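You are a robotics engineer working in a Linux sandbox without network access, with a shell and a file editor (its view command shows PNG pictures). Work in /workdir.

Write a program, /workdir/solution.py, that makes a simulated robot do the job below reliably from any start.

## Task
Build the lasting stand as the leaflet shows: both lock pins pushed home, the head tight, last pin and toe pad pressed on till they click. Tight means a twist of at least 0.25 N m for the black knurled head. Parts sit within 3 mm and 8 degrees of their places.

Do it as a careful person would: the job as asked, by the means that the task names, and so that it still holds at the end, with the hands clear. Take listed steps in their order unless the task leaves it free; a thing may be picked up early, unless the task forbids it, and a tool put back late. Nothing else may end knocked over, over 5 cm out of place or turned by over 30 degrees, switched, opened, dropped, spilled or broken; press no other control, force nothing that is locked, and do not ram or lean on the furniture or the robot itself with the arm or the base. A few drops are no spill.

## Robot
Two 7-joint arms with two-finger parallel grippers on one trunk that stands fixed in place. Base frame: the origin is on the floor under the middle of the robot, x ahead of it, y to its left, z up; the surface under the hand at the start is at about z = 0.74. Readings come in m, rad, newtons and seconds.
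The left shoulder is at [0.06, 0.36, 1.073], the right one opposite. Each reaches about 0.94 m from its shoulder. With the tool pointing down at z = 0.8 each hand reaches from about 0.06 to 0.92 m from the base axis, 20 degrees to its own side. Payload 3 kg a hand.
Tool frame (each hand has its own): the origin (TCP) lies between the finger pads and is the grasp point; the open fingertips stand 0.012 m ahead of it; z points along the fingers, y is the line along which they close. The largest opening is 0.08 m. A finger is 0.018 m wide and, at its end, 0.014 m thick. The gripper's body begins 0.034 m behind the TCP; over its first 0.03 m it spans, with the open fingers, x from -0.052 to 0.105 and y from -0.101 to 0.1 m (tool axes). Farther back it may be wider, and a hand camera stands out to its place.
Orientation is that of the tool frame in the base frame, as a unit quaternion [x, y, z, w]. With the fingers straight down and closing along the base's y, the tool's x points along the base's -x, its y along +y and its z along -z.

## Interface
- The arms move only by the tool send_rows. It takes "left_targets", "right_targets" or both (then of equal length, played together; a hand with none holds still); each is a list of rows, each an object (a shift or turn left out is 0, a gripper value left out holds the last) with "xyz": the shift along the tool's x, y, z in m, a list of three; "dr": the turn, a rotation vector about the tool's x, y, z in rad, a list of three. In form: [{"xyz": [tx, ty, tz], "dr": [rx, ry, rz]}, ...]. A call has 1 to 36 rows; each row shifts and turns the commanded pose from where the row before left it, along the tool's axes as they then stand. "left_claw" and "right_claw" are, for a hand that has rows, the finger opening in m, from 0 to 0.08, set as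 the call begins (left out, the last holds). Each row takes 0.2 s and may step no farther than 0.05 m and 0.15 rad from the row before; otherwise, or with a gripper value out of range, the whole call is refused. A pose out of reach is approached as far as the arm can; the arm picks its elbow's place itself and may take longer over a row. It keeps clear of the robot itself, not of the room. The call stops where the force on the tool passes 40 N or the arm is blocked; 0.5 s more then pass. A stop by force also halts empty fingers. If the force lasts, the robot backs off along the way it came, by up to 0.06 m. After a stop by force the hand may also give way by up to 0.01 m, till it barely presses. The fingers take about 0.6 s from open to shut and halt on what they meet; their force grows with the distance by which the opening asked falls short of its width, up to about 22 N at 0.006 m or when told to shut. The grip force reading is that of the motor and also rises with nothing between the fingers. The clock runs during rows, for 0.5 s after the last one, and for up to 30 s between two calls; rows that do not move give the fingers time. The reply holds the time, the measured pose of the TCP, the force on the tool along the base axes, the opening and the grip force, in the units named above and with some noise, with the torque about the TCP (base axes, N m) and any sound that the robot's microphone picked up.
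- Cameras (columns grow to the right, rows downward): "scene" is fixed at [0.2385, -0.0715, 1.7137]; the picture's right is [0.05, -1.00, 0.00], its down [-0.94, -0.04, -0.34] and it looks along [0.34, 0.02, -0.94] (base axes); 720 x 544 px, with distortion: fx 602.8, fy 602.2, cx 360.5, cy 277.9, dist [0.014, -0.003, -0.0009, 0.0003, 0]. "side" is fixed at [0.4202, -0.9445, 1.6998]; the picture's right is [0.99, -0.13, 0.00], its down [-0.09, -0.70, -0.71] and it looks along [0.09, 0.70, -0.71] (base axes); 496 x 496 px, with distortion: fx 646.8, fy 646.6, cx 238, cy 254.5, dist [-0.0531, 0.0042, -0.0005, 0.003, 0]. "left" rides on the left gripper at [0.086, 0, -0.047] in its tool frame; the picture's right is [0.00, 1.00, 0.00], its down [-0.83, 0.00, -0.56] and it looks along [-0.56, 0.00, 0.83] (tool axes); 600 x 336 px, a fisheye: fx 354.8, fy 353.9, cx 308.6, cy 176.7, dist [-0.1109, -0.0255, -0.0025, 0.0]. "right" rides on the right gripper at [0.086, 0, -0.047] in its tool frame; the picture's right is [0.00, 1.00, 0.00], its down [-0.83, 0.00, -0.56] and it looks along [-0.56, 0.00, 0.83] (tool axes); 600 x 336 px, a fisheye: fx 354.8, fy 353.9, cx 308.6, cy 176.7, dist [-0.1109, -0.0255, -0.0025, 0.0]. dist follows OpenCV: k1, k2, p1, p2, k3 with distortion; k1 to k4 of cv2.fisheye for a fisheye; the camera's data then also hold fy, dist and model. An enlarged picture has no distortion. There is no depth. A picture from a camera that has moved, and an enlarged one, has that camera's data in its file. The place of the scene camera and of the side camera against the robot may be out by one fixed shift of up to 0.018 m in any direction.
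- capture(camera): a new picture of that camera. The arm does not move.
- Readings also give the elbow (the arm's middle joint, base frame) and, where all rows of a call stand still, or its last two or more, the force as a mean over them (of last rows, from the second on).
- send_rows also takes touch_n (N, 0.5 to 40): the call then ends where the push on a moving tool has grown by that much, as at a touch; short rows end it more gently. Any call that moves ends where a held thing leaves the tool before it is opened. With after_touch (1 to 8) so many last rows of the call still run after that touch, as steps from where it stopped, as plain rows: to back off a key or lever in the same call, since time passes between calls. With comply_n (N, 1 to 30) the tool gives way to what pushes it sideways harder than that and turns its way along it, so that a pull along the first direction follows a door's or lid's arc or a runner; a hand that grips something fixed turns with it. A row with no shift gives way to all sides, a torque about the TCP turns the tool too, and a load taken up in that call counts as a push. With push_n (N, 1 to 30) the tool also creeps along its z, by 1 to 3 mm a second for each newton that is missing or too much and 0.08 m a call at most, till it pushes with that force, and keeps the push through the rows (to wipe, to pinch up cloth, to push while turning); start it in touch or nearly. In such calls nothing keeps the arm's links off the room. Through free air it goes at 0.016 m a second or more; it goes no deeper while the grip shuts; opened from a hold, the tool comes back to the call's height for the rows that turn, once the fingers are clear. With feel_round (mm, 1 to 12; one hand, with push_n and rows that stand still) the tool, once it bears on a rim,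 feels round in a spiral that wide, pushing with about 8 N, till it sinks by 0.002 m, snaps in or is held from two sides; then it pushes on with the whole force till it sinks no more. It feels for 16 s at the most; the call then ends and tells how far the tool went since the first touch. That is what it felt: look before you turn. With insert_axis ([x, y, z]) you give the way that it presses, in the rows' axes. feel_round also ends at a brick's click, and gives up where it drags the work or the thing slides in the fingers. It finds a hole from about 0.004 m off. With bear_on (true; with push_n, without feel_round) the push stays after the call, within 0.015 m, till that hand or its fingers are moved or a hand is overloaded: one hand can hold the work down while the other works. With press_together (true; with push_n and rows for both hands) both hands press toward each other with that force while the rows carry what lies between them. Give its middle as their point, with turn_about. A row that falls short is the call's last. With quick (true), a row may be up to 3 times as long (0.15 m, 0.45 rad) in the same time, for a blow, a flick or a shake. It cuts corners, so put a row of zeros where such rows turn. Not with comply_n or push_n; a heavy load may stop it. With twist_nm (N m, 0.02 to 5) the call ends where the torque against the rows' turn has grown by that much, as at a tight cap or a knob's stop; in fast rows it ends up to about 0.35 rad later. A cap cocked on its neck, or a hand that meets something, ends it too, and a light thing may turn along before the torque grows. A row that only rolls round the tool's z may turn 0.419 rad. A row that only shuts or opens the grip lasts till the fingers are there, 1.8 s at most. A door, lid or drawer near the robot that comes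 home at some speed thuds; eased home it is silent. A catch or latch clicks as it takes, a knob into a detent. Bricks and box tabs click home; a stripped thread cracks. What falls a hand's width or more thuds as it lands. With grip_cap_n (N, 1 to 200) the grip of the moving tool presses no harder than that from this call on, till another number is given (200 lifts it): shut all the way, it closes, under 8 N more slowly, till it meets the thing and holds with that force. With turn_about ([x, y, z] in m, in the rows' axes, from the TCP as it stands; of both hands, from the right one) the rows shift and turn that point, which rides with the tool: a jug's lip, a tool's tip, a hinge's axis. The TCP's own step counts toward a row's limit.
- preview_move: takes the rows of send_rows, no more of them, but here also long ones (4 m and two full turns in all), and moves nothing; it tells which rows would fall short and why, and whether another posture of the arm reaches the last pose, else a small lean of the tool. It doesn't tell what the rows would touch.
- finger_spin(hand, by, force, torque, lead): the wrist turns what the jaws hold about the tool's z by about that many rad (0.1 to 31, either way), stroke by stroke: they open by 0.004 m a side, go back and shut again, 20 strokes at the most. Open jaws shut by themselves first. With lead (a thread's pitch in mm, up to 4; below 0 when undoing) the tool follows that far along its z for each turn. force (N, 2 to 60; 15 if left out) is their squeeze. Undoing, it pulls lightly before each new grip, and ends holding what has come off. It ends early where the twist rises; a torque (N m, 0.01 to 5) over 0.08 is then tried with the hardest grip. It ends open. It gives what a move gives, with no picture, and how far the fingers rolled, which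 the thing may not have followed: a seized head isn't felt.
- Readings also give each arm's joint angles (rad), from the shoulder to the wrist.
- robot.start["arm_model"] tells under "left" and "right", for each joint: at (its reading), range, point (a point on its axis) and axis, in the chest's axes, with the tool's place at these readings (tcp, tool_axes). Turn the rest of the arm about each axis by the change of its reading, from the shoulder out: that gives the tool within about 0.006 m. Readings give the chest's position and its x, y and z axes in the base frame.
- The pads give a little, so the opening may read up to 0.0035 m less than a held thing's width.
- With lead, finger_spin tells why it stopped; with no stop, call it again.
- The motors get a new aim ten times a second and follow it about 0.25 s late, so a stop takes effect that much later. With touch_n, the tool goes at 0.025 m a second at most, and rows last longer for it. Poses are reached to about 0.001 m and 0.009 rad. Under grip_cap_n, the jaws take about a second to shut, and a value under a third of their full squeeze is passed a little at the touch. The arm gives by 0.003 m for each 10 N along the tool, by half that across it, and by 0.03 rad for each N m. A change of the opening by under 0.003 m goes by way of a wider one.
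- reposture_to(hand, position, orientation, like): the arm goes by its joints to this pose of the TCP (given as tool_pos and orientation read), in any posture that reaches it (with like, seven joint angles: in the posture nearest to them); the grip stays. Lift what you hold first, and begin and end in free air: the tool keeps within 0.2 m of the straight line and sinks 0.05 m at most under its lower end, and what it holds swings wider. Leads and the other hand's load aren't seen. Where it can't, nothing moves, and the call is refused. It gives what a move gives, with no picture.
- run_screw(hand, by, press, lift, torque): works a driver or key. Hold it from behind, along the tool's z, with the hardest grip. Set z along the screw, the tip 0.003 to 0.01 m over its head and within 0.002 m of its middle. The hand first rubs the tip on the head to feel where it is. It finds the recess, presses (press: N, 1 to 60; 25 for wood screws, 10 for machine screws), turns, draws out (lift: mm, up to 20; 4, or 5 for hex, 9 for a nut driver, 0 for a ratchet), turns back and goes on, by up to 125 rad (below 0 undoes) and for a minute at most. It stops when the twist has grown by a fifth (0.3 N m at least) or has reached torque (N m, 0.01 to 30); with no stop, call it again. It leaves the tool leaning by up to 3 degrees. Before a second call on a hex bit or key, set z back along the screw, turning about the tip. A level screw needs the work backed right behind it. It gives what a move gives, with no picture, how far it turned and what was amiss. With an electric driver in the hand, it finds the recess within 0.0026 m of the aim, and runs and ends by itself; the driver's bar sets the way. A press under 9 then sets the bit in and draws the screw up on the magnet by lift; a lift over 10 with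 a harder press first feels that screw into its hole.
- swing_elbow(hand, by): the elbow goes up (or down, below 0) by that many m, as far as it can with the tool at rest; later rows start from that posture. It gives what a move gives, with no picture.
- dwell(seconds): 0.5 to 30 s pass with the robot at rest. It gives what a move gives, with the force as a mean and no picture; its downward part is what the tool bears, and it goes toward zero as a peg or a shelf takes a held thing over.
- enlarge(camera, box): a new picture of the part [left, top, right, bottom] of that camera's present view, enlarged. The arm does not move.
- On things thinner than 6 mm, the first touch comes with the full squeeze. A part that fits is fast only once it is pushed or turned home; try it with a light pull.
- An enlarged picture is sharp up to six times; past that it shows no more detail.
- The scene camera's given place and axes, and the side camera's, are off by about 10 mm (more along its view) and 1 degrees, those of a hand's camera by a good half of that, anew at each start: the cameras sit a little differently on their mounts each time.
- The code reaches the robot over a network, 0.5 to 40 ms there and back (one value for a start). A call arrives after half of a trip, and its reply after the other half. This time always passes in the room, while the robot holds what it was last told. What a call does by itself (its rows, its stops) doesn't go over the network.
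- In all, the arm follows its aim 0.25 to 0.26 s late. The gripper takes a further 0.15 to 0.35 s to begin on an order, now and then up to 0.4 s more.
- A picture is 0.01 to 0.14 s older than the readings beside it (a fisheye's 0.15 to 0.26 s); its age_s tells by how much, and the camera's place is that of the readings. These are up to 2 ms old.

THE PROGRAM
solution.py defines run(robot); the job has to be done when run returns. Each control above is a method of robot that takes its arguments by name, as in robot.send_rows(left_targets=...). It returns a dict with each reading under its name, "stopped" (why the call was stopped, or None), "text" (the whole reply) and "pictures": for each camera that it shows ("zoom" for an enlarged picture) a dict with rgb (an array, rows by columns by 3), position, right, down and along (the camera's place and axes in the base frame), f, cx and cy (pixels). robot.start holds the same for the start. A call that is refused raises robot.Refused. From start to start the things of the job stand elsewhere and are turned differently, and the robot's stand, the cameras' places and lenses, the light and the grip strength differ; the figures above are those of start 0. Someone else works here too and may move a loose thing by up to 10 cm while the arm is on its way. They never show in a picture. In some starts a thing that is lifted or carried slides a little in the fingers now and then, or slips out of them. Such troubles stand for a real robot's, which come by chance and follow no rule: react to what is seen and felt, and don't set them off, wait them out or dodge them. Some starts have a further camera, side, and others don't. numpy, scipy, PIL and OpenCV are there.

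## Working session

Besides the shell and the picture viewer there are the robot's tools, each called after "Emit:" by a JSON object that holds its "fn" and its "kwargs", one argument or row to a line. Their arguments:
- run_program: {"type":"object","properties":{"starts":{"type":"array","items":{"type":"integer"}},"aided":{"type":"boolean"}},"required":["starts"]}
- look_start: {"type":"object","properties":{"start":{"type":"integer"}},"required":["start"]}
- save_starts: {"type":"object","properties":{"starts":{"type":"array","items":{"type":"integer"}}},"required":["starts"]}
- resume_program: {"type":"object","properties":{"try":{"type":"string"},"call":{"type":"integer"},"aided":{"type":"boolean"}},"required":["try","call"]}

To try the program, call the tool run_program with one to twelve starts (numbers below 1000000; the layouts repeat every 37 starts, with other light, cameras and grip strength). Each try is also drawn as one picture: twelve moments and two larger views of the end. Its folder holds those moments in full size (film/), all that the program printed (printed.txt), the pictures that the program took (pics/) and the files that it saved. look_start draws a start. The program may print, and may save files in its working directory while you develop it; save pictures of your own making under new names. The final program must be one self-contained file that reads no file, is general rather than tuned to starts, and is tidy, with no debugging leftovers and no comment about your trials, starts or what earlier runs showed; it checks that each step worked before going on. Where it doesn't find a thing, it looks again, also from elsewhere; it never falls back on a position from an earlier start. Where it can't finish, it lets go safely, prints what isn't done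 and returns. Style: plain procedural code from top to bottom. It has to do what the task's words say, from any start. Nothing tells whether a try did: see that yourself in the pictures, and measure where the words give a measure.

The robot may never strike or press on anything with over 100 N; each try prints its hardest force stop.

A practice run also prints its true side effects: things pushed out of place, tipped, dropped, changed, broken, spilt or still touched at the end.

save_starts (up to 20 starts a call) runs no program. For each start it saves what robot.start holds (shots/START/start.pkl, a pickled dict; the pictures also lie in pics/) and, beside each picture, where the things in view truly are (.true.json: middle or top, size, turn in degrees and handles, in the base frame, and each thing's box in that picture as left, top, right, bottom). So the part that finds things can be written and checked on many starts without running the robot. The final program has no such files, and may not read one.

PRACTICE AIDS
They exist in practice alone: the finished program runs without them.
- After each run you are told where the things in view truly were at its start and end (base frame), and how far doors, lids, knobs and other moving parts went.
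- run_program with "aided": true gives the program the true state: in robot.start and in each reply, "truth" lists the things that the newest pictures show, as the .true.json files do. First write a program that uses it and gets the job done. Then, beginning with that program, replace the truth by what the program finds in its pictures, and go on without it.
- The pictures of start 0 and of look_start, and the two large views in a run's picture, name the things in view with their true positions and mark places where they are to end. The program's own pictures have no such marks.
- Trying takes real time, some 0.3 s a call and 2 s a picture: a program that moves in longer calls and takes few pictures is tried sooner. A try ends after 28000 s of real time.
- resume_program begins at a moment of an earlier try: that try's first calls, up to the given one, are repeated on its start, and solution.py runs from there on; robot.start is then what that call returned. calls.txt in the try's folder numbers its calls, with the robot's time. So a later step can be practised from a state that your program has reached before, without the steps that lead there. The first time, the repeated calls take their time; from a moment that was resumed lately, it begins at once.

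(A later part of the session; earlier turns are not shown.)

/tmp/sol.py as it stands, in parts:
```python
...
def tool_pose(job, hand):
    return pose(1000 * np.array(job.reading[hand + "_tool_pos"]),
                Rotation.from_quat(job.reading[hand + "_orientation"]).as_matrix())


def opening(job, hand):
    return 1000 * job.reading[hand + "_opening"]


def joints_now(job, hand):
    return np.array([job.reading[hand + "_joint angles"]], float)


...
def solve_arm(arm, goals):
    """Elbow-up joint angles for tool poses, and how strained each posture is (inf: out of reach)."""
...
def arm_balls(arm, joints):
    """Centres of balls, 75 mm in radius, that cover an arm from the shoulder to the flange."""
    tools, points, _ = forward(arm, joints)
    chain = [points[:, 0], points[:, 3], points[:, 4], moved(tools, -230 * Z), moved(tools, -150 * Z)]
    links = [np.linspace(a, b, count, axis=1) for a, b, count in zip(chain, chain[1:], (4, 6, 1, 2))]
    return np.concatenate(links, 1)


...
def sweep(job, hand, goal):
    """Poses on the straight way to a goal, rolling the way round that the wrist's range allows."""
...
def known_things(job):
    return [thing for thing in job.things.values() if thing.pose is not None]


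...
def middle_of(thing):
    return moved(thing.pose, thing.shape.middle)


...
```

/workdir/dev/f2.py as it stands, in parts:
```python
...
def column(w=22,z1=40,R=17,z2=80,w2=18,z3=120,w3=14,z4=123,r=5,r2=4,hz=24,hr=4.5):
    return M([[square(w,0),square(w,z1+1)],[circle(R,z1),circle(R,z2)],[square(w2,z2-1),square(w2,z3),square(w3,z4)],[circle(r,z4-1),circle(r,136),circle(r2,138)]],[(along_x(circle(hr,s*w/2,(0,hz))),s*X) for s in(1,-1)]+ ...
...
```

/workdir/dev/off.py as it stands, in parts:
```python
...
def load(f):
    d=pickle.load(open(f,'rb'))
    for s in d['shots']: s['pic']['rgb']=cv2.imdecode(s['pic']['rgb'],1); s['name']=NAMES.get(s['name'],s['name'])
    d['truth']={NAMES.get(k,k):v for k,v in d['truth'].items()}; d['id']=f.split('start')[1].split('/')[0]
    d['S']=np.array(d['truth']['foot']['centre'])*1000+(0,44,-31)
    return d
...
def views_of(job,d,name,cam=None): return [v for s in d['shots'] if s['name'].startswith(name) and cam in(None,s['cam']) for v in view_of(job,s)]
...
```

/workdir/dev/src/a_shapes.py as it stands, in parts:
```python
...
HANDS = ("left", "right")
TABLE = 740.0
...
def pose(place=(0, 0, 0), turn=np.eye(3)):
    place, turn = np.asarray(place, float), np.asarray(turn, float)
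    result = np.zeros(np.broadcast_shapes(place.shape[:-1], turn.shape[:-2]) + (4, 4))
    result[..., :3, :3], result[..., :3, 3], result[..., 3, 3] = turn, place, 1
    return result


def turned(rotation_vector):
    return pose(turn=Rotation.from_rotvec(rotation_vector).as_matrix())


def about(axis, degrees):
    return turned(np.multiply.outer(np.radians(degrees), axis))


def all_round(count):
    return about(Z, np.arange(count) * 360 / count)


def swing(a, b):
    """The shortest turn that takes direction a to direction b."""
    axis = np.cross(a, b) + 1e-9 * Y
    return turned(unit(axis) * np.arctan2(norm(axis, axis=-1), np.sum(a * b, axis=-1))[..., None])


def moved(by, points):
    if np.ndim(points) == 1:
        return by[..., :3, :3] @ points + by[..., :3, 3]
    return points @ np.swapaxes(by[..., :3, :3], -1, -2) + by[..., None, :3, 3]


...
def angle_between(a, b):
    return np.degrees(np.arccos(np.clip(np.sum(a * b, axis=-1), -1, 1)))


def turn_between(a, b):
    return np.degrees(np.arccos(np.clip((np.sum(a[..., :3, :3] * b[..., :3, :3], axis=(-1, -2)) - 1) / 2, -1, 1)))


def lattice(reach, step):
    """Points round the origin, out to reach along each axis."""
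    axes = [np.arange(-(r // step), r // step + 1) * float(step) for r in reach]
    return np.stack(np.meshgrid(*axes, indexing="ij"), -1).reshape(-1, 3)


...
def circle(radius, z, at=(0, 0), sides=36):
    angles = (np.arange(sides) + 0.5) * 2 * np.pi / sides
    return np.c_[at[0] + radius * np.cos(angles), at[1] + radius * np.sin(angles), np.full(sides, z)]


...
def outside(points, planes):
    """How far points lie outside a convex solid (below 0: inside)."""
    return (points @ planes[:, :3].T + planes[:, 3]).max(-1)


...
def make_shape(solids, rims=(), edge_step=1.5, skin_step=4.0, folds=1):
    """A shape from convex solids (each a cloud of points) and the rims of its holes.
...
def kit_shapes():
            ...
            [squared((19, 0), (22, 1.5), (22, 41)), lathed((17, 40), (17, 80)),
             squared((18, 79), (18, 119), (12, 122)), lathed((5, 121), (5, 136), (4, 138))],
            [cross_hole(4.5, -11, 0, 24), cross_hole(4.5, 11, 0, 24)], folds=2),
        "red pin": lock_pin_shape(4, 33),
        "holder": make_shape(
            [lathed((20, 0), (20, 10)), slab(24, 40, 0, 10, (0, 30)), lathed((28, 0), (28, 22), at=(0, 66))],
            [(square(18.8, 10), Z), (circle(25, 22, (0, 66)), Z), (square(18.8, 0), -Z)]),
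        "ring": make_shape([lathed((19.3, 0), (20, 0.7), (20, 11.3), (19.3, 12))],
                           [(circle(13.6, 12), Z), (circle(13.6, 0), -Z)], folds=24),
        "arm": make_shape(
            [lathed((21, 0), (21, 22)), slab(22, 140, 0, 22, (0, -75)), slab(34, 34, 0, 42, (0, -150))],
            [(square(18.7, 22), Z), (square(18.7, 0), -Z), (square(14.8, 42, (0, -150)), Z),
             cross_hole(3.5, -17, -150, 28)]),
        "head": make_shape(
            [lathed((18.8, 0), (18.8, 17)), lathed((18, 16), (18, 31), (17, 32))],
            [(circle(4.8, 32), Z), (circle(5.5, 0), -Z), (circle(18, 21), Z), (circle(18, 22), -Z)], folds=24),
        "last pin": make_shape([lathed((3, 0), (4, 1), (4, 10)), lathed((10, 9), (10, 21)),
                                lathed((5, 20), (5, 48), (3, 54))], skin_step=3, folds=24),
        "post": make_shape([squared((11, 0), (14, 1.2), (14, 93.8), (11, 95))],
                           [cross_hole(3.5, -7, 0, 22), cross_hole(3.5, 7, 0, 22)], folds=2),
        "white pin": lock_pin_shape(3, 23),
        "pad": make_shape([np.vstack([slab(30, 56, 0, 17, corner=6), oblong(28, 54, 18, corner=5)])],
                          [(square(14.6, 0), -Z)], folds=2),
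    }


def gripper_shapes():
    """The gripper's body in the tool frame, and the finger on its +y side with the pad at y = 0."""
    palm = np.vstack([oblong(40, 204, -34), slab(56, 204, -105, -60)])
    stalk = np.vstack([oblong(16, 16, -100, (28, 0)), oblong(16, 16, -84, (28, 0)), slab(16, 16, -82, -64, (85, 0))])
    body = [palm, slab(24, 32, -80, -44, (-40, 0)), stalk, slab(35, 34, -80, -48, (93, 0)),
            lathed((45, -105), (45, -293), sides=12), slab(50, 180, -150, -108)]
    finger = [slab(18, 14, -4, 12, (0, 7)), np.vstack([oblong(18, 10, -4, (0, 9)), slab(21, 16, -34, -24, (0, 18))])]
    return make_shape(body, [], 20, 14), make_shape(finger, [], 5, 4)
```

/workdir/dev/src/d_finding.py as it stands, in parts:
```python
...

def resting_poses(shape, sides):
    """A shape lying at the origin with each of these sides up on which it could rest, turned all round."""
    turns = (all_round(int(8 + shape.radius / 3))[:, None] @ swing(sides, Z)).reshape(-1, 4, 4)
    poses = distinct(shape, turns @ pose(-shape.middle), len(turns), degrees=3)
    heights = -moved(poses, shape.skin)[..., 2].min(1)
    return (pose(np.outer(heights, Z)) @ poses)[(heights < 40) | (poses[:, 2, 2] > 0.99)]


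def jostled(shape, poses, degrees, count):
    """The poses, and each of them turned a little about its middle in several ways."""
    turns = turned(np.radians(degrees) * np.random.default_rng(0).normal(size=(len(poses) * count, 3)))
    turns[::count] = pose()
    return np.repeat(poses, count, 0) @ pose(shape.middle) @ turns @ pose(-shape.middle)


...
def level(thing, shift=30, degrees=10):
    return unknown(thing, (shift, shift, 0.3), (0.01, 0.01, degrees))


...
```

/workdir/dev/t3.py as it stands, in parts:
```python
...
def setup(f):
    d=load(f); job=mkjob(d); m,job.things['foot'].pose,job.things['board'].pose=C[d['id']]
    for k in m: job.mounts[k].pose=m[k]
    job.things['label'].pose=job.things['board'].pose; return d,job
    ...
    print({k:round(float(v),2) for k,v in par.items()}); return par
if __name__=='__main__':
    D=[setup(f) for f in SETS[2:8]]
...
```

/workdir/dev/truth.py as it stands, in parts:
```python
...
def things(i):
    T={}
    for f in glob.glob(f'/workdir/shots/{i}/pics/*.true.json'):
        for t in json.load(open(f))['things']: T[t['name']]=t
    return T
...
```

```bash
cd /workdir/dev; export OMP_NUM_THREADS=1 OPENBLAS_NUM_THREADS=1; sed -i 's/folds=24/folds=12/; s/return make_shape(body, \[\], 20, 14), make_shape(finger, \[\], 5, 4)/return make_shape(body, [], 20, 18), make_shape(finger, [], 5, 7)/' src/a_shapes.py
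cat > src/e_planning.py <<'E'


# ---------------------------------------------------------------- the leaflet

def step(parent, seat, depth, force, grips, sides):
    """A part's seat on its parent, how far it slides on and with what push in newtons, the points and
    directions across which it may be gripped, and the sides that may be up when it is put down."""
    return Record(parent=parent, seat=seat, depth=depth, force=force, grips=grips, sides=np.array(sides))


FROM_FRONT = about(Y, -90)
STEPS = {
    "column": step("foot", pose(22 * Z), 40, 6,
                   [(100 * Z, X), (100 * Z, Y)] + [(60 * Z, way) for way in all_round(12)[:6, :3, 0]], [Z, X]),
    "red pin": step("foot", pose((-23, 0, 46)) @ FROM_FRONT, 33, 4, [(12 * Z, X)], [X]),
    "holder": step("column", pose(80 * Z), 58, 5, [((0, 28.4, 5), X), ((0, 28.4, 5), Z), ((0, 66, 11), X)], [Z]),
    "ring": step("column", pose(90 * Z), 48, 8, [(6 * Z, X)], [Z]),
    "arm": step("column", pose(102 * Z), 36, 5,
                [(11 * Z, X), ((0, -50, 11), X), ((0, -75, 11), X), ((0, -150, 32), Y)], [Z, X, -X, Y]),
    "head": step("column", pose(124 * Z), 14, 4, [(16 * Z, X)], [Z, X]),
    "last pin": step("head", pose(23 * Z), 9, 24, [(33 * Z, X), (15 * Z, X)], [X]),
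    "post": step("arm", pose((0, -150, 6)), 36, 6, [(z * Z, way) for z in (50, 72) for way in (X, Y)], [X]),
    "white pin": step("arm", pose((-17, -150, 28)) @ FROM_FRONT, 23, 3, [(12 * Z, X)], [X]),
    "pad": step("post", pose(87 * Z) @ about(Z, 90), 8, 20, [(9 * Z, X), (9 * Z, Y)], [Z, -Z, X, Y]),
}
LOCK_PINS = ("red pin", "white pin")
CLICKING = ("last pin", "pad")


def seat_of(job, part):
    return job.things[STEPS[part.name].parent].pose @ STEPS[part.name].seat


def nearest_fold(shape, at, like):
    """Of the poses in which a shape fills the same room as at this one, the one turned most like another."""
    if shape.folds > 2:
        return pose(at[:3, 3], (swing(like[:3, 2], at[:3, 2]) @ like)[:3, :3])
    options = at @ all_round(shape.folds)
    return options[np.argmin(turn_between(options, like))]


def off_goal(part, goal):
    """How far a part is short of a goal, how far beside it, and by how many degrees it is turned."""
    goal = nearest_fold(part.shape, goal, part.pose)
    offset = (inv(goal) @ part.pose)[:3, 3]
    return offset[2], norm(offset[:2]), turn_between(goal, part.pose)


# ---------------------------------------------------------------- keeping clear

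MAP_CORNER, MAP_CELL, MAP_SIZE = np.array([200, -800]), 2, (500, 750)
APPROACH = 45


def terrain(job, without=None):
    """Maps of the height of everything, and of the floor and the ceiling under what overhangs;
    one set for each margin that may be kept to the sides."""
    top, floor, ceiling = np.float32([TABLE, TABLE, 2000])[:, None, None] * np.ones(MAP_SIZE, np.float32)
    solids = [(moved(thing.pose, solid), planes @ inv(thing.pose)) for thing in known_things(job)
              if thing is not without for solid, planes in zip(thing.shape.solids, thing.shape.planes)]
    for corners, planes in sorted(solids, key=lambda solid: solid[0][:, 2].min()):
        cells = np.clip((corners[:, :2] - MAP_CORNER) // MAP_CELL, 0, np.subtract(MAP_SIZE, 1)).astype(int)
        patch = tuple(slice(low, high + 1) for low, high in zip(cells.min(0), cells.max(0)))
        places = (np.moveaxis(np.mgrid[patch], 0, -1) + 0.5) * MAP_CELL + MAP_CORNER
        rise = planes[:, 2] + 1e-9
        heights = -(places @ planes[:, :2].T + planes[:, 3]) / rise
        upper, lower = heights[..., rise > 0].min(-1), heights[..., rise < 0].max(-1)
        ceiling[patch] = np.where((upper > lower) & (lower > top[patch] + 30), lower, ceiling[patch])
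        floor[patch] = np.where(ceiling[patch] == np.float32(lower), top[patch], floor[patch])
        top[patch] = np.where(upper > lower, np.maximum(upper, top[patch]), top[patch])
    floor = np.where(ceiling < 2000, floor, top)
    maps = {}
    for margin in (2, 8, 20, 60):
        disc = cv2.getStructuringElement(cv2.MORPH_ELLIPSE if margin < 60 else cv2.MORPH_RECT, (margin + 1,) * 2)
        maps[margin] = cv2.dilate(top, disc), cv2.dilate(floor, disc), cv2.erode(ceiling, disc)
    return maps


def clearance(maps, points, from_above=False):
    """How far each set of points stays clear of the terrain in height."""
    cells = np.int32((points[..., :2] - MAP_CORNER) / MAP_CELL)
    cells = np.ravel_multi_index((cells[..., 0], cells[..., 1]), MAP_SIZE, mode="clip")
    (top, floor, ceiling), z = maps, points[..., 2]
    room = z - top.take(cells)
    if not from_above:
        room = np.maximum(room, np.minimum(z - floor.take(cells), ceiling.take(cells) - z))
    return room.min(-1)


def finger_points(job, widths):
    points = job.finger.skin + np.multiply.outer(np.divide(widths, 2), Y)[..., None, :]
    return np.concatenate([points, points * (1, -1, 1)], -2)


def route(job, hand, goal, load=None):
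    """A way to a goal that passes over everything; a load is kept low."""
    poses = sweep(job, hand, goal)
    points = [job.body.skin, finger_points(job, opening(job, hand)),
              finger_points(job, 60) if load is None else moved(load.grip, load.shape.skin)]
    heights = poses[:, 2, 3].copy()
    needed = heights + 20 - clearance(terrain(job, load)[20], moved(poses, np.vstack(points)), True)
    if load is not None:
        heights[1:-1] = heights.min()
    apart = norm(poses[:, None, :2, 3] - poses[:, :2, 3], axis=2) + turn_between(poses[:, None], poses)
    heights = (np.maximum(needed, heights) - np.maximum(apart - 10, 0) * 1.5).max(1)
    poses[:, 2, 3] = np.minimum(np.maximum.accumulate(heights), np.maximum.accumulate(heights[::-1])[::-1])
    return [*poses, goal]


# ---------------------------------------------------------------- choosing grips

def list_grips(job, part):
    """Tool poses in a part's frame that grip it, with the width and the weakness of each grip."""
    skin = make_shape(part.shape.solids, [], 20, 1.5)
    backs = pose([(x, 0, -z) for x in (0, -5, 5) for z in range(0, 21, 4)])
    grips = []
    for point, across in STEPS[part.name].grips:
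        for way in (across, -across)[:1 + part.shape.folds % 2]:
            ahead = -Z if way @ Z == 0 else X
            frame = pose(point, np.c_[np.cross(way, ahead), way, ahead])
            facing = np.abs(skin.normals @ way) > 0.98
            for tool in (frame @ about(Y, np.arange(0, 360, 5))[:, None] @ backs).reshape(-1, 4, 4):
                points = moved(inv(tool), skin.skin)
                x, y, z = np.abs(points[:, 0]), points[:, 1], points[:, 2]
                half = np.abs(y[(x < 10.5) & (z < 13)]).max(initial=0)
                pads = [points[facing & (x < 8) & (np.abs(z - 3.5) < 7.5) & (side * y > half - 1.1), ::2] for side in (1, -1)]
                touched = min(pads, key=len)
                if half < 32 and len(touched) > 8 and norm(touched.std(0)) > 2.5:
                    lever = norm(points[:, ::2].mean(0) - touched.mean(0))
                    weakness = (8 + lever / 6) / norm(touched.std(0)) + norm(touched.mean(0) - (0, 3.5)) ** 2 / 30
                    grips.append((tool, 2 * half, weakness + half / 30))
    tools, widths, weakness = map(np.array, zip(*grips))
    clear = [all(outside(points, planes).min() > 4 for planes in job.body.planes)
             for points in moved(inv(tools), part.shape.skin)]
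    return Record(tools=tools[clear], widths=widths[clear], weakness=weakness[clear])


def finger_room(job, maps, tools, widths):
    """Whether fingers that are this far open can come to these tool poses along their own direction."""
    fingers = finger_points(job, widths)
    return np.all([clearance(maps[2], moved(tools, fingers - back * Z), back == APPROACH) > 1.5
                   for back in (0, APPROACH / 2, APPROACH)], 0)


def rate(job, maps, tools, widths):
    """For each hand, how awkward it is to grip or let go at each of these tool poses (inf: it can't)."""
    costs = np.full((len(HANDS), len(tools)), np.inf)
    tilt, slant = angle_between(tools[:, :3, 2], -Z), np.abs(tools[:, 2, 1])
    fit = np.flatnonzero((tilt < 63) & (slant < 0.45))
    for spare in (0, 7):
        fit = fit[finger_room(job, maps, tools[fit], widths[fit] + spare)]
    for back in (0, APPROACH):
        fit = fit[clearance(maps[8], moved(tools[fit], job.body.skin - back * Z), True) > 4]
    tools, widths = tools[fit], widths[fit]
    near = np.clip(1 - clearance(maps[20], moved(tools, job.body.skin), True) / 15, 0, 1)
    common = (tilt[fit] / 35) ** 2 + 4 * slant[fit] + near + ~finger_room(job, maps, tools, widths + 16)
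    for cost, hand, other in zip(costs, HANDS, HANDS[::-1]):
        joints, strain = solve_arm(job.arms[hand], tools)
        balls = arm_balls(job.arms[hand], joints)
        waiting = np.vstack([arm_balls(job.arms[other], joints_now(job, other))[0], tool_pose(job, other)[:3, 3]])
        apart = cKDTree(waiting).query(balls)[0].min(1) > 230
        cost[fit] = np.where(apart & (clearance(maps[60], balls[:, :-1], True) > 65), common + strain, np.inf)
    return costs


def rate_grips(job, maps, part, at):
    """For each hand and grip, the cost of holding a part at a pose, and the tool's pose for that."""
    tools = (at @ all_round(part.shape.folds))[:, None] @ part.grips.tools
    costs = rate(job, maps, tools.reshape(-1, 4, 4), np.tile(part.grips.widths, len(tools))).reshape(2, len(tools), -1)
    return Record(at=at, costs=costs.min(1), tools=tools[costs.argmin(1), np.arange(tools.shape[1])])


def seating_cost(part):
    """Seating is easiest with the part's axis near the fingers and in the camera's sight;
    the head has to be held along its axis to be screwed."""
    tools = part.grips.tools
    aside, behind = norm(tools[:, :2, 3], axis=1), -inv(tools)[:, 0, 3]
    if part.name == "head":
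        return np.where((aside < 1) & (tools[:, 2, 2] < -0.9999), 0, np.inf)
    return np.where(aside < 95, aside / 40 + np.clip(behind / 15, 0, 2), np.inf)


def free_spots(job, maps, part):
    """Two places on the board, between the stand and the robot, with room to put a part down."""
    places = moved(job.things["board"].pose, lattice((40, 260, 0), 10) + (-90, -45, 0))
    radii = np.arange(0, part.shape.radius + 70, 8)
    rings = np.array([circle(radius, 1) for radius in radii])
    room = 8 * np.cumprod(clearance(maps[2], places[:, None, None] + rings, True) > 0, 1).sum(1)
    merit = np.where(room > part.shape.radius / 2 + 20, room - np.abs(places[:, 1]) / 5, -np.inf)
    best = places[np.argmax(merit)]
    merit[norm(places - best, axis=1) < 110] = -np.inf
    return [best, places[np.argmax(merit)]]


def plan_move(job, part):
    """The next move of a part: to its seat if one grip does for that, else to where it can be gripped better."""
    maps = terrain(job, part)
    stops = [rate_grips(job, maps, part, at) for at in (part.pose, seat_of(job, part))]
    stops[1].costs += seating_cost(part)
    weakness = part.grips.weakness + part.failures
    if (stops[0].costs + stops[1].costs + weakness).min() > (stops[1].costs + weakness).min() + 6:
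        for spot in free_spots(job, maps, part):
            poses = pose(spot) @ resting_poses(part.shape, STEPS[part.name].sides, 12, 100)
            poses = poses[clearance(maps[8], moved(poses, part.shape.skin), True) > -1]
            stops += [rate_grips(job, maps, part, levelled(part.shape, at)) for at in poses]
    moves = np.array([[(a.costs + b.costs + weakness).min() + 4 for b in stops[1:]] for a in stops])
    remaining = np.r_[0, np.full(len(stops) - 2, np.inf)]
    for _ in range(4):
        remaining = np.minimum(remaining, (moves[1:] + remaining).min(1))
    if np.isinf(moves[0] + remaining).all():
        return None
    stop = stops[1 + np.argmin(moves[0] + remaining)]
    hand, grip = np.unravel_index(np.argmin(stops[0].costs + stop.costs + weakness), stop.costs.shape)
    tools, width = np.array([stops[0].tools[hand, grip], stop.tools[hand, grip]]), part.grips.widths[grip]
    return Record(hand=HANDS[hand], grip=grip, width=width, pick=tools[0], place=tools[1], goal=stop.at,
                  seating=stop is stops[1], claws=width + np.where(finger_room(job, maps, tools, width + 16), 16, 7))
E
python3 - <<'E'
s=open('src/d_finding.py').read()
s=s.replace('''def resting_poses(shape, sides):''','''def resting_poses(shape, sides, count=None, highest=40):''').replace("all_round(int(8 + shape.radius / 3))","all_round(count or int(8 + shape.radius / 3))").replace("(heights < 40)","(heights < highest)")
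s=s.replace('''def jostled''','''def levelled(shape, at):
    """The pose of a round shape rolled about its axis till its x axis is level."""
    return at @ about(Z, -np.degrees(np.arctan2(at[2, 0], at[2, 1]))) if shape.folds > 8 else at


def jostled''')
open('src/d_finding.py','w').write(s)
E
cat > t8.py <<'E'
from t3 import *
R={**pickle.load(open('poses0.pkl','rb')),**pickle.load(open('poses1.pkl','rb'))}; G={}
def desc(job,m,t):
    g=t.grips.tools[m.grip]; tl=lambda T:angle_between(T[:3,2],-Z)*np.sign(T[2,0]+1e-6)
    return '%s%s w%.0f %.0f>%.0f'%(m.hand[0],g[:3,3].round().astype(int).tolist(),m.width,tl(m.pick),tl(m.place))
def chain(job,t):
    o=[]
    if t.name not in G: G[t.name]=list_grips(job,t)
    t.grips=G[t.name]; t.failures=0
    for k in range(5):
        t.pose=levelled(t.shape,t.pose); m=plan_move(job,t)
        if m is None: o.append('NONE'); break
        o.append(desc(job,m,t)); t.pose=m.place@inv(m.pick)@t.pose
        if m.seating: break
    t.pose=seat_of(job,t); return t.name[:4]+' '+' + '.join(o).replace(', ',',')
def scene(f):
    d,job=setup(f); views_of(job,d,'foot')
    for (i,n),p in R.items():
        if i==d['id'] and n!='foot': job.things[n].pose=p
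    r=job.things['ring']
    if r.pose[2,2]<0: r.pose=r.pose@pose(12*Z)@about(X,180)
    return d,job
if __name__=='__main__':
  for f in SETS[int(sys.argv[1])::2]:
    d,job=scene(f); t0=time.time()
    print(d['id'],d['S'][:2].round(),' | '.join(chain(job,job.things[n]) for n in STEPS),'%.0f'%(time.time()-t0),flush=True)
  print({n:len(g.widths) for n,g in G.items()},len(job.body.skin),len(job.finger.skin))
E
python3 t8.py 0 & python3 t8.py 1; wait
```

```text
35 [675. 165.] colu l[0,0,112] w18 0>-0 | red  r[0,5,18] w22 50>50 | hold l[0,67,15] w56 11>10 | ring l[0,5,17] w40 -26>-25 | arm l[0,-54,16] w22 -13>-10 | head r[0,-4,15] w37 15>15 + r[0,2,19] w37 60>-30 + l[0,0,20] w37 0>0 | last r[0,1,37] w10 -15>-15 | post r[0,0,66] w14 0>-0 | whit r[0,7,18] w22 10>10 | pad r[0,0,13] w30 -0>-0 35
34 [775. 115.] colu l[0,0,112] w18 -1>0 | red  l[0,-10,18] w22 -30>-30 | hold l[0,68,19] w56 16>15 | ring NONE | arm l[0,-45,19] w22 0>0 | head r[0,-8,6] w37 30>30 + l[0,-3,18] w37 -30>60 + l[0,0,20] w37 0>0 | last r[0,0,42] w10 -30>-30 | post r[0,1,67] w14 -20>-20 | whit l[0,7,15] w22 25>25 | pad r[0,-6,17] w30 5>5 35
12 [575. 115.] colu l[0,0,112] w18 -0>-0 | red  r[0,8,21] w22 50>50 | hold r[0,63,19] w56 -11>-20 | ring l[0,-6,18] w40 50>50 | arm l[0,-83,21] w22 15>15 | head r[0,0,20] w37 1>0 | last r[0,0,35] w10 0>0 | post l[0,0,66] w14 0>-0 | whit l[0,7,17] w22 35>35 | pad l[0,0,17] w56 -1>0 7
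10 [725. 115.] colu l[0,0,112] w18 -1>0 | red  l[0,-8,22] w22 -30>-30 | hold l[0,67,15] w56 10>10 | ring l[0,5,17] w40 -26>-25 | arm l[0,-75,15] w22 5>5 | head r[0,-7,20] w37 -34>60 + l[0,0,20] w37 0>0 | last r[0,1,37] w10 -15>-15 | post r[0,0,66] w14 0>-0 | whit l[0,3,18] w22 10>10 | pad r[0,0,13] w30 0>-0 12
22 [775.  65.] colu l[0,0,112] w18 0>0 | red  l[0,-7,17] w22 -35>-35 | hold l[0,68,19] w56 15>15 | ring NONE | arm l[0,1,19] w42 10>10 | head r[0,-4,24] w37 -29>60 + l[0,0,20] w37 0>0 | last r[0,1,37] w10 -15>-15 | post r[0,1,66] w14 -5>-5 | whit r[0,7,18] w22 10>10 | pad r[0,-5,17] w30 0>-0 11
18 [625.  65.] colu r[0,0,112] w18 -0>-0 | red  l[0,7,22] w22 55>55 | hold l[0,67,15] w56 17>15 | ring l[0,5,17] w40 -26>-25 | arm l[0,-83,21] w22 15>15 | head r[0,8,20] w37 60>-30 + r[0,0,20] w37 0>0 | last r[0,0,35] w10 1>0 | post r[0,0,66] w14 -0>-0 | whit r[0,7,18] w22 10>10 | pad r[0,-4,14] w30 -10>-15 11
27 [725. -35.] colu r[0,0,112] w18 0>-0 | red  l[0,-7,17] w22 -35>-35 | hold r[0,67,19] w56 5>5 | ring r[0,-2,19] w40 29>30 | arm l[0,-2,20] w42 -20>-20 | head r[0,0,20] w37 29>0 | last r[0,0,35] w10 0>0 | post r[0,0,66] w14 -0>-0 | whit r[0,7,18] w22 10>10 | pad r[0,0,13] w30 -0>-0 6
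5 [625. -35.] colu l[0,0,112] w18 -0>0 | red  l[0,-10,18] w22 -30>-30 | hold r[0,67,15] w56 10>10 | ring l[0,0,14] w40 1>0 + r[0,5,17] w40 -25>-25 | arm l[0,-75,15] w22 16>-5 | head r[0,0,28] w37 -1>-0 | last r[0,0,35] w10 1>-0 | post r[0,0,66] w14 0>-0 | whit r[0,7,18] w22 10>10 | pad r[0,-6,12] w30 -14>10 7
26 [725.  15.] colu l[0,0,112] w18 0>0 | red  l[0,-7,17] w22 -35>-35 | hold l[0,69,19] w56 20>20 | ring NONE | arm l[0,-46,23] w22 26>5 | head NONE | last r[0,0,35] w10 0>0 | post r[0,0,66] w14 0>-0 | whit r[0,7,18] w22 10>10 | pad r[0,1,17] w30 -10>-10 11
9 [625.  65.] colu r[0,0,112] w18 -0>-0 | red  l[0,5,18] w22 50>50 | hold l[0,68,19] w56 15>15 | ring l[0,0,14] w40 0>0 + l[0,5,17] w40 -25>-25 | arm r[0,1,19] w42 10>10 | head r[0,0,20] w37 24>0 | last r[0,0,35] w10 -0>0 | post r[0,0,66] w14 0>-0 | whit r[0,7,18] w22 10>10 | pad r[0,3,17] w30 -18>-20 7
{'column': 3754, 'red pin': 789, 'holder': 2414, 'ring': 725, 'arm': 3831, 'head': 1070, 'last pin': 931, 'post': 3250, 'white pin': 897, 'pad': 2357} 460 89
31 [625. 115.] colu l[0,0,112] w18 -0>0 | red  r[0,4,12] w22 -3>0 + r[0,-10,18] w22 -30>-30 | hold l[0,67,19] w56 10>10 | ring l[0,5,17] w40 -25>-25 | arm l[0,-76,23] w22 26>5 | head l[0,0,32] w36 2>0 | last r[0,0,35] w10 0>0 | post r[0,0,66] w14 -0>-0 | whit r[0,7,18] w22 10>10 | pad r[0,0,13] w56 -9>-0 8
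6 [725. 165.] colu l[-2,0,112] w18 -10>-10 | red  l[0,4,12] w22 -2>0 + r[0,-10,18] w22 -30>-30 | hold l[0,68,19] w56 15>15 | ring l[0,-1,14] w40 -12>10 | arm l[11,-150,39] w34 55>-35 + l[0,-55,19] w22 0>0 | head l[0,-1,24] w37 10>10 + l[0,0,20] w37 0>0 | last r[0,3,41] w10 -20>-20 | post r[0,1,66] w14 -5>-5 | whit r[0,7,18] w22 10>10 | pad r[0,14,18] w30 -18>-40 29
{'column': 3754, 'red pin': 789, 'holder': 2414, 'ring': 725, 'arm': 3831, 'head': 1070, 'last pin': 931, 'post': 3250, 'white pin': 897, 'pad': 2357} 460 89
```

```bash
cd /workdir/dev; export OMP_NUM_THREADS=1 OPENBLAS_NUM_THREADS=1; python3 - <<'E'
s=open('src/e_planning.py').read()
s=s.replace('''def nearest_fold''','''def release_pose(job, part):
    """Where the hand lets go of a part. The ring slides the last bit itself, or the palm would meet the column."""
    return seat_of(job, part) @ pose(8 * Z * (part.name == "ring"))


def nearest_fold''').replace("for at in (part.pose, seat_of(job, part))]","for at in (part.pose, release_pose(job, part))]")
s=s.replace('pose(90 * Z), 48, 8,','pose(90 * Z), 40, 5,')
s=s.replace('''58, 5, [((0, 28.4, 5), X), ((0, 28.4, 5), Z), ((0, 66, 11), X)], [Z]),''','''58, 5,
                   [(5 * Z, X), ((0, 28.4, 5), X), ((0, 28.4, 5), Z), ((0, 66, 11), X)], [Z]),''')
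open('src/e_planning.py','w').write(s)
E
cat > t9.py <<'E'
from t8 import *
for f in SETS:
    if not any('start%d/'%k in f for k in (34,22,26,5)): continue
    d,job=scene(f)
    for n in STEPS:
        t=job.things[n]
        if n in('ring','head'):
            p=t.pose=levelled(t.shape,t.pose); o=chain(job,t); print(d['id'],middle_of(Record(pose=p,shape=t.shape))-d['S'],p[:3,2],o)
            if 'NONE' in o:
                maps=terrain(job,t); T=((p@all_round(12))[:,None]@t.grips.tools).reshape(-1,4,4); W=np.tile(t.grips.widths,12)
                a=(angle_between(T[:,:3,2],-Z)<63)&(abs(T[:,2,1])<.45); T,W=T[a],W[a]; b=finger_room(job,maps,T,W); c=b&finger_room(job,maps,T,W+7); e=c&(clearance(maps[8],moved(T,job.body.skin),True)>4)
                print(a.sum(),b.sum(),c.sum(),e.sum(),job.things['leaflet'].pose[:3,3]-d['S'])
        t.pose=seat_of(job,t)
E
python3 t9.py
```

```text
34 [-19.32 123.66   6.7 ] [0.02 0.04 1.  ] ring NONE
2964 44 42 0 [309.75  71.48 -13.66]
34 [ 157.16 -381.14    5.71] [1.   0.04 0.  ] head r[0,-8,6] w37 30>30 + l[0,-3,18] w37 -30>60 + l[0,0,20] w37 0>0
22 [-13.16 159.85   6.59] [-0.01  0.01  1.  ] ring NONE
2904 30 24 0 [319.57  41.47 -13.16]
22 [ -98.57 -436.64    4.63] [ 0.04 -1.    0.01] head r[0,-4,24] w37 -29>60 + l[0,0,20] w37 0>0
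26 [112.82  80.75   6.31] [0.01 0.02 1.  ] ring NONE
2904 194 192 18 [294.15 117.01 -13.68]
26 [ 146.62 -139.95    8.97] [0.51 0.02 0.86] head NONE
3706 2715 2601 899 [294.15 117.01 -13.68]
5 [100.86 164.15   6.75] [ 0.02 -0.    1.  ] ring l[0,0,14] w40 1>0
5 [  -2.15 -440.93    2.88] [-0.01 -0.01  1.  ] head r[0,0,28] w37 -1>-0
```

```bash
cd /workdir/dev; export OMP_NUM_THREADS=1 OPENBLAS_NUM_THREADS=1; python3 - <<'E'
s=open('src/e_planning.py').read()
a=s.index('def list_grips'); b=s.index('def finger_room')
s=s[:a]+'''def grips_near(skin, frame):
    """The grips with the tool turned like a frame and a little way from it: pose, width and weakness."""
    points = moved(inv(frame), skin.skin)
    near = (np.abs(points[:, 0]) < 16) & (points[:, 2] < 13)
    facing = points[near & (np.abs(skin.normals @ frame[:3, 1]) > 0.98)]
    balance, points = points[:, ::2].mean(0), points[near]
    places = lattice((5, 0, 9), 1)[:, None] - 9 * Z
    places = places[(places[:, 0, 0] % 5 == 0) & (places[:, 0, 2] % 3 == 0)]
    x, y, z = (points - places).T
    half = np.where((np.abs(x) < 10.5) & (z < 13), np.abs(y), 0).max(0)
    x, y, z = (facing - places).T
    touched = (np.abs(x) < 8) & (np.abs(z - 3.5) < 7.5) & (np.abs(y) > half - 1.1)
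    shares = touched / np.maximum(touched.sum(0), 1)
    centre = shares.T @ facing[:, ::2]
    spread = np.sqrt(np.abs(shares.T @ facing[:, ::2] ** 2 - centre ** 2).sum(1) + 1e-6)
    weakness = ((8 + norm(centre - balance, axis=1) / 6) / spread + half / 30
                + norm(centre - places[:, 0, ::2] - (0, 3.5), axis=1) ** 2 / 30)
    good = (half < 32) & (spread > 2) & (np.abs(np.sum(shares * np.sign(y), 0)) < 0.6)
    return frame @ pose(places[good, 0]), 2 * half[good], weakness[good]


def list_grips(job, part):
    """Tool poses in a part's frame that grip it, with the width and the weakness of each grip."""
    skin = make_shape(part.shape.solids, [], 20, 1.5)
    grips = []
    for point, across in STEPS[part.name].grips:
        for way in (across, -across)[:1 + part.shape.folds % 2]:
            ahead = -Z if way @ Z == 0 else X
            frames = pose(point, np.c_[np.cross(way, ahead), way, ahead]) @ about(Y, np.arange(0, 360, 5))
            grips += [grips_near(skin, frame) for frame in frames]
    tools, widths, weakness = map(np.concatenate, zip(*grips))
    clear = np.ones(len(tools), bool)
    points = moved(inv(tools), part.shape.skin[::2])
    for solid, planes in zip(job.body.solids, job.body.planes):
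        near = np.nonzero(np.all((points > solid.min(0) - 5) & (points < solid.max(0) + 5), -1))
        clear[near[0][outside(points[near], planes) < 5]] = False
    return Record(tools=tools[clear], widths=widths[clear], weakness=weakness[clear])


'''+s[b:]
s=s.replace('def terrain(job, without=None):','def terrain(job, without=None, planned=()):').replace("for thing in known_things(job)\n              if thing is not without","for thing in [*known_things(job), *planned]\n              if thing is not without")
a=s.index('    maps = {}'); b=s.index('def clearance')
s=s[:a]+'''    maps = {}
    for margin, size, times in ((2, 3, 1), (8, 7, 1), (20, 13, 1), (50, 11, 3)):
        disc = cv2.getStructuringElement(cv2.MORPH_ELLIPSE, (size, size))
        top, floor = (cv2.dilate(layer, disc, iterations=times) for layer in (top, floor))
        ceiling = cv2.erode(ceiling, disc, iterations=times)
        maps[margin] = top, floor, ceiling
    return maps


'''+s[b:]
s=s.replace("(clearance(maps[60], balls[:, :-1], True) > 65)","(clearance(maps[50], balls[:, :-2], True) > 65)")
s=s.replace('''    needed = heights + 20 - clearance(terrain(job, load)[20], moved(poses, np.vstack(points)), True)
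''','''    maps, balls = terrain(job, load), arm_balls(job.arms[hand], solve_arm(job.arms[hand], poses)[0])
    needed = heights + np.maximum(20 - clearance(maps[20], moved(poses, np.vstack(points)), True),
                                  80 - clearance(maps[50], balls[:, :-2], True))
''')
a=s.index('def plan_move')
s=s[:a]+'''def still_to_come(job, part):
    """The parts that go on before this one and are not on yet, as they will stand."""
    things = dict(job.things)
    for name in list(STEPS)[:list(STEPS).index(part.name)]:
        if not things[name].seated:
            things[name] = Record(shape=things[name].shape, pose=things[STEPS[name].parent].pose @ STEPS[name].seat)
    return Record(things=things), [things[name] for name in STEPS if things[name] is not job.things[name]]


def plan_move(job, part):
    """The next move of a part: to its seat if one grip does for that, else to where it can be gripped better.
    Before its turn, a part is only moved if the growing stand would shut it in."""
    future, planned = still_to_come(job, part)
    maps = terrain(job, part, planned)
    weakness = part.grips.weakness
    start, seat = (rate_grips(job, maps, part, at) for at in (part.pose, release_pose(future, part)))
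    seat.costs += seating_cost(part)
    stops = [seat]
    if (start.costs + seat.costs + weakness).min() > (seat.costs + weakness).min() + 7:
        for spot in free_spots(job, maps, part):
            poses = pose(spot) @ resting_poses(part.shape, STEPS[part.name].sides, 12, 100)
            poses = poses[clearance(maps[8], moved(poses, part.shape.skin), True) > -1]
            stops += [rate_grips(job, maps, part, levelled(part.shape, at)) for at in poses]
    moves = np.array([[(a.costs + b.costs + weakness).min() + 4 for b in stops] for a in [start, *stops]])
    remaining = np.r_[0, np.full(len(stops) - 1, np.inf)]
    for _ in range(4):
        remaining = np.minimum(remaining, (moves[1:] + remaining).min(1))
    totals, otherwise = moves[0] + remaining, np.inf
    if planned:
        maps, otherwise, remaining[0] = terrain(job, part), totals.min(), np.inf
        start = rate_grips(job, maps, part, part.pose)
        totals = np.array([(start.costs + stop.costs + weakness).min() + 6 for stop in stops]) + remaining
    if totals.min() >= otherwise:
        return None
    stop = stops[np.argmin(totals)]
    hand, grip = np.unravel_index(np.argmin(start.costs + stop.costs + weakness), stop.costs.shape)
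    tools, width = np.array([start.tools[hand, grip], stop.tools[hand, grip]]), part.grips.widths[grip]
    return Record(hand=HANDS[hand], grip=grip, width=width, pick=tools[0], place=tools[1], seating=stop is seat,
                  claws=width + np.where(finger_room(job, maps, tools, width + 16), 16, 7))
'''
open('src/e_planning.py','w').write(s)
s=open('t8.py').read()
s=s.replace("    if t.name not in G: G[t.name]=list_grips(job,t)\n    t.grips=G[t.name]; t.failures=0\n","")
s=s.replace("    t.pose=seat_of(job,t); return","    t.pose=seat_of(job,t); t.seated=True; return")
s=s.replace("    return d,job","""    for n in STEPS:
        t=job.things[n]; t0=time.time()
        if n not in G: G[n]=list_grips(job,t); print(n,len(G[n].widths),'%.1f'%(time.time()-t0),end='; ')
        t.grips=G[n]; t.seated=False; t.pose=levelled(t.shape,t.pose)
    return d,job
def early(job):
    o=''
    for n in list(STEPS)[1:]:
        t=job.things[n]; m=plan_move(job,t)
        if m: o+='EARLY %s %s '%(n,desc(job,m,t)); t.pose=m.place@inv(m.pick)@t.pose
    return o""").replace("d['S'][:2].round(),","d['S'][:2].round(),early(job),").replace("return '%s%s w%.0f %.0f>%.0f'%(m.hand[0],g[:3,3].round().astype(int).tolist(),","return '%s w%.0f %.0f>%.0f'%(m.hand[0],")
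s=s[:s.index("  print({n:len")]
open('t8.py','w').write(s)
E
python3 t8.py 0 & python3 t8.py 1; wait
```

```text
column 4914 1.9; red pin 1103 0.1; holder 4398 1.4; ring 1124 0.1; arm 4677 2.4; head 1397 0.2; last pin 1525 0.2; post 3911 0.6; white pin 1272 0.1; pad 2989 0.3; 34 [775. 115.] EARLY ring l w40 -7>-5  colu l w18 -1>0 | red  l w22 -30>-30 | hold l w56 11>10 | ring l w40 0>0 | arm l w22 0>0 | head r w37 30>30 + l w37 -30>60 + l w37 0>0 | last r w10 -25>-25 | post r w14 -20>-20 | whit r w22 10>10 | pad r w30 10>10 35
column 4914 1.9; red pin 1103 0.2; holder 4398 1.4; ring 1124 0.2; arm 4677 2.4; head 1397 0.2; last pin 1525 0.3; post 3911 0.6; white pin 1272 0.1; pad 2989 0.3; 35 [675. 165.]  colu l w18 0>-0 | red  l w22 -25>-25 | hold l w56 11>10 | ring l w40 -11>-10 | arm l w22 -13>-10 | head r w37 15>15 + r w37 -30>60 + l w37 0>0 | last r w10 -10>-10 | post r w14 0>-0 | whit r w22 10>10 | pad r w30 -0>-0 36
12 [575. 115.]  colu l w18 -0>-0 | red  r w22 45>45 | hold r w56 -9>-15 | ring l w40 -30>-30 | arm l w22 15>15 | head r w37 1>0 | last r w10 0>0 | post l w14 0>-0 | whit l w22 30>30 | pad l w56 -1>0 22
10 [725. 115.]  colu l w18 -1>0 | red  l w22 -30>-30 | hold l w56 15>15 | ring l w40 1>0 | arm l w22 5>5 | head r w37 -34>60 + l w37 0>0 | last r w10 -15>-15 | post r w14 0>-0 | whit l w22 10>10 | pad r w30 0>-0 33
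22 [775.  65.] EARLY ring l w40 1>0  colu l w18 0>0 | red  l w22 -30>-30 | hold l w56 15>15 | ring l w40 -5>-5 | arm l w42 10>10 | head r w37 -29>60 + l w37 0>0 | last r w10 -20>-20 | post r w14 -10>-10 | whit r w22 10>10 | pad r w30 -5>-5 31
18 [625.  65.]  colu r w18 -0>-0 | red  l w22 -25>-25 | hold l w56 17>15 | ring l w40 -1>0 | arm l w22 15>15 | head r w37 60>-30 + r w37 0>0 | last r w10 1>0 | post r w14 -0>-0 | whit l w22 35>35 | pad r w30 10>-10 29
27 [725. -35.]  colu r w18 0>-0 | red  l w22 -30>-30 | hold r w56 10>10 | ring r w40 2>0 | arm l w42 -20>-20 | head r w37 29>0 | last r w10 0>0 | post r w14 -0>-0 | whit r w22 10>10 | pad r w30 -0>-0 21
26 [725.  15.] EARLY head r w37 19>50  colu l w18 0>0 | red  l w22 -30>-30 | hold l w56 20>20 | ring l w40 10>10 | arm l w22 26>5 | head l w37 0>0 | last r w10 0>0 | post r w14 0>-0 | whit r w22 10>10 | pad r w30 -10>-10 24
5 [625. -35.]  colu l w18 -0>0 | red  l w22 -30>-30 | hold r w56 5>5 | ring l w40 1>0 | arm l w22 16>-5 | head r w37 -1>-0 | last r w10 1>-0 | post r w14 0>-0 | whit r w22 10>10 | pad r w30 14>-10 19
31 [625. 115.]  colu l w18 -0>0 | red  r w22 -3>0 + r w22 -30>-30 | hold l w56 10>10 | ring l w40 -0>0 | arm l w22 26>5 | head l w36 2>0 | last r w10 0>0 | post r w14 -0>-0 | whit r w22 10>10 | pad r w56 4>-5 25
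9 [625.  65.]  colu r w18 -0>-0 | red  l w22 -25>-25 | hold l w56 15>15 | ring l w40 0>0 | arm r w42 10>10 | head r w37 24>0 | last r w10 -0>0 | post r w14 0>-0 | whit r w22 10>10 | pad r w30 -18>-20 21
6 [725. 165.] EARLY head l w37 15>15  colu l w18 -10>-10 | red  l w22 -25>-25 | hold l w56 15>15 | ring l w40 7>-15 | arm l w34 55>-35 + l w22 5>5 | head l w37 0>0 | last r w10 -25>-25 | post r w14 1>0 | whit l w22 10>10 | pad r w30 -18>-40 51
```

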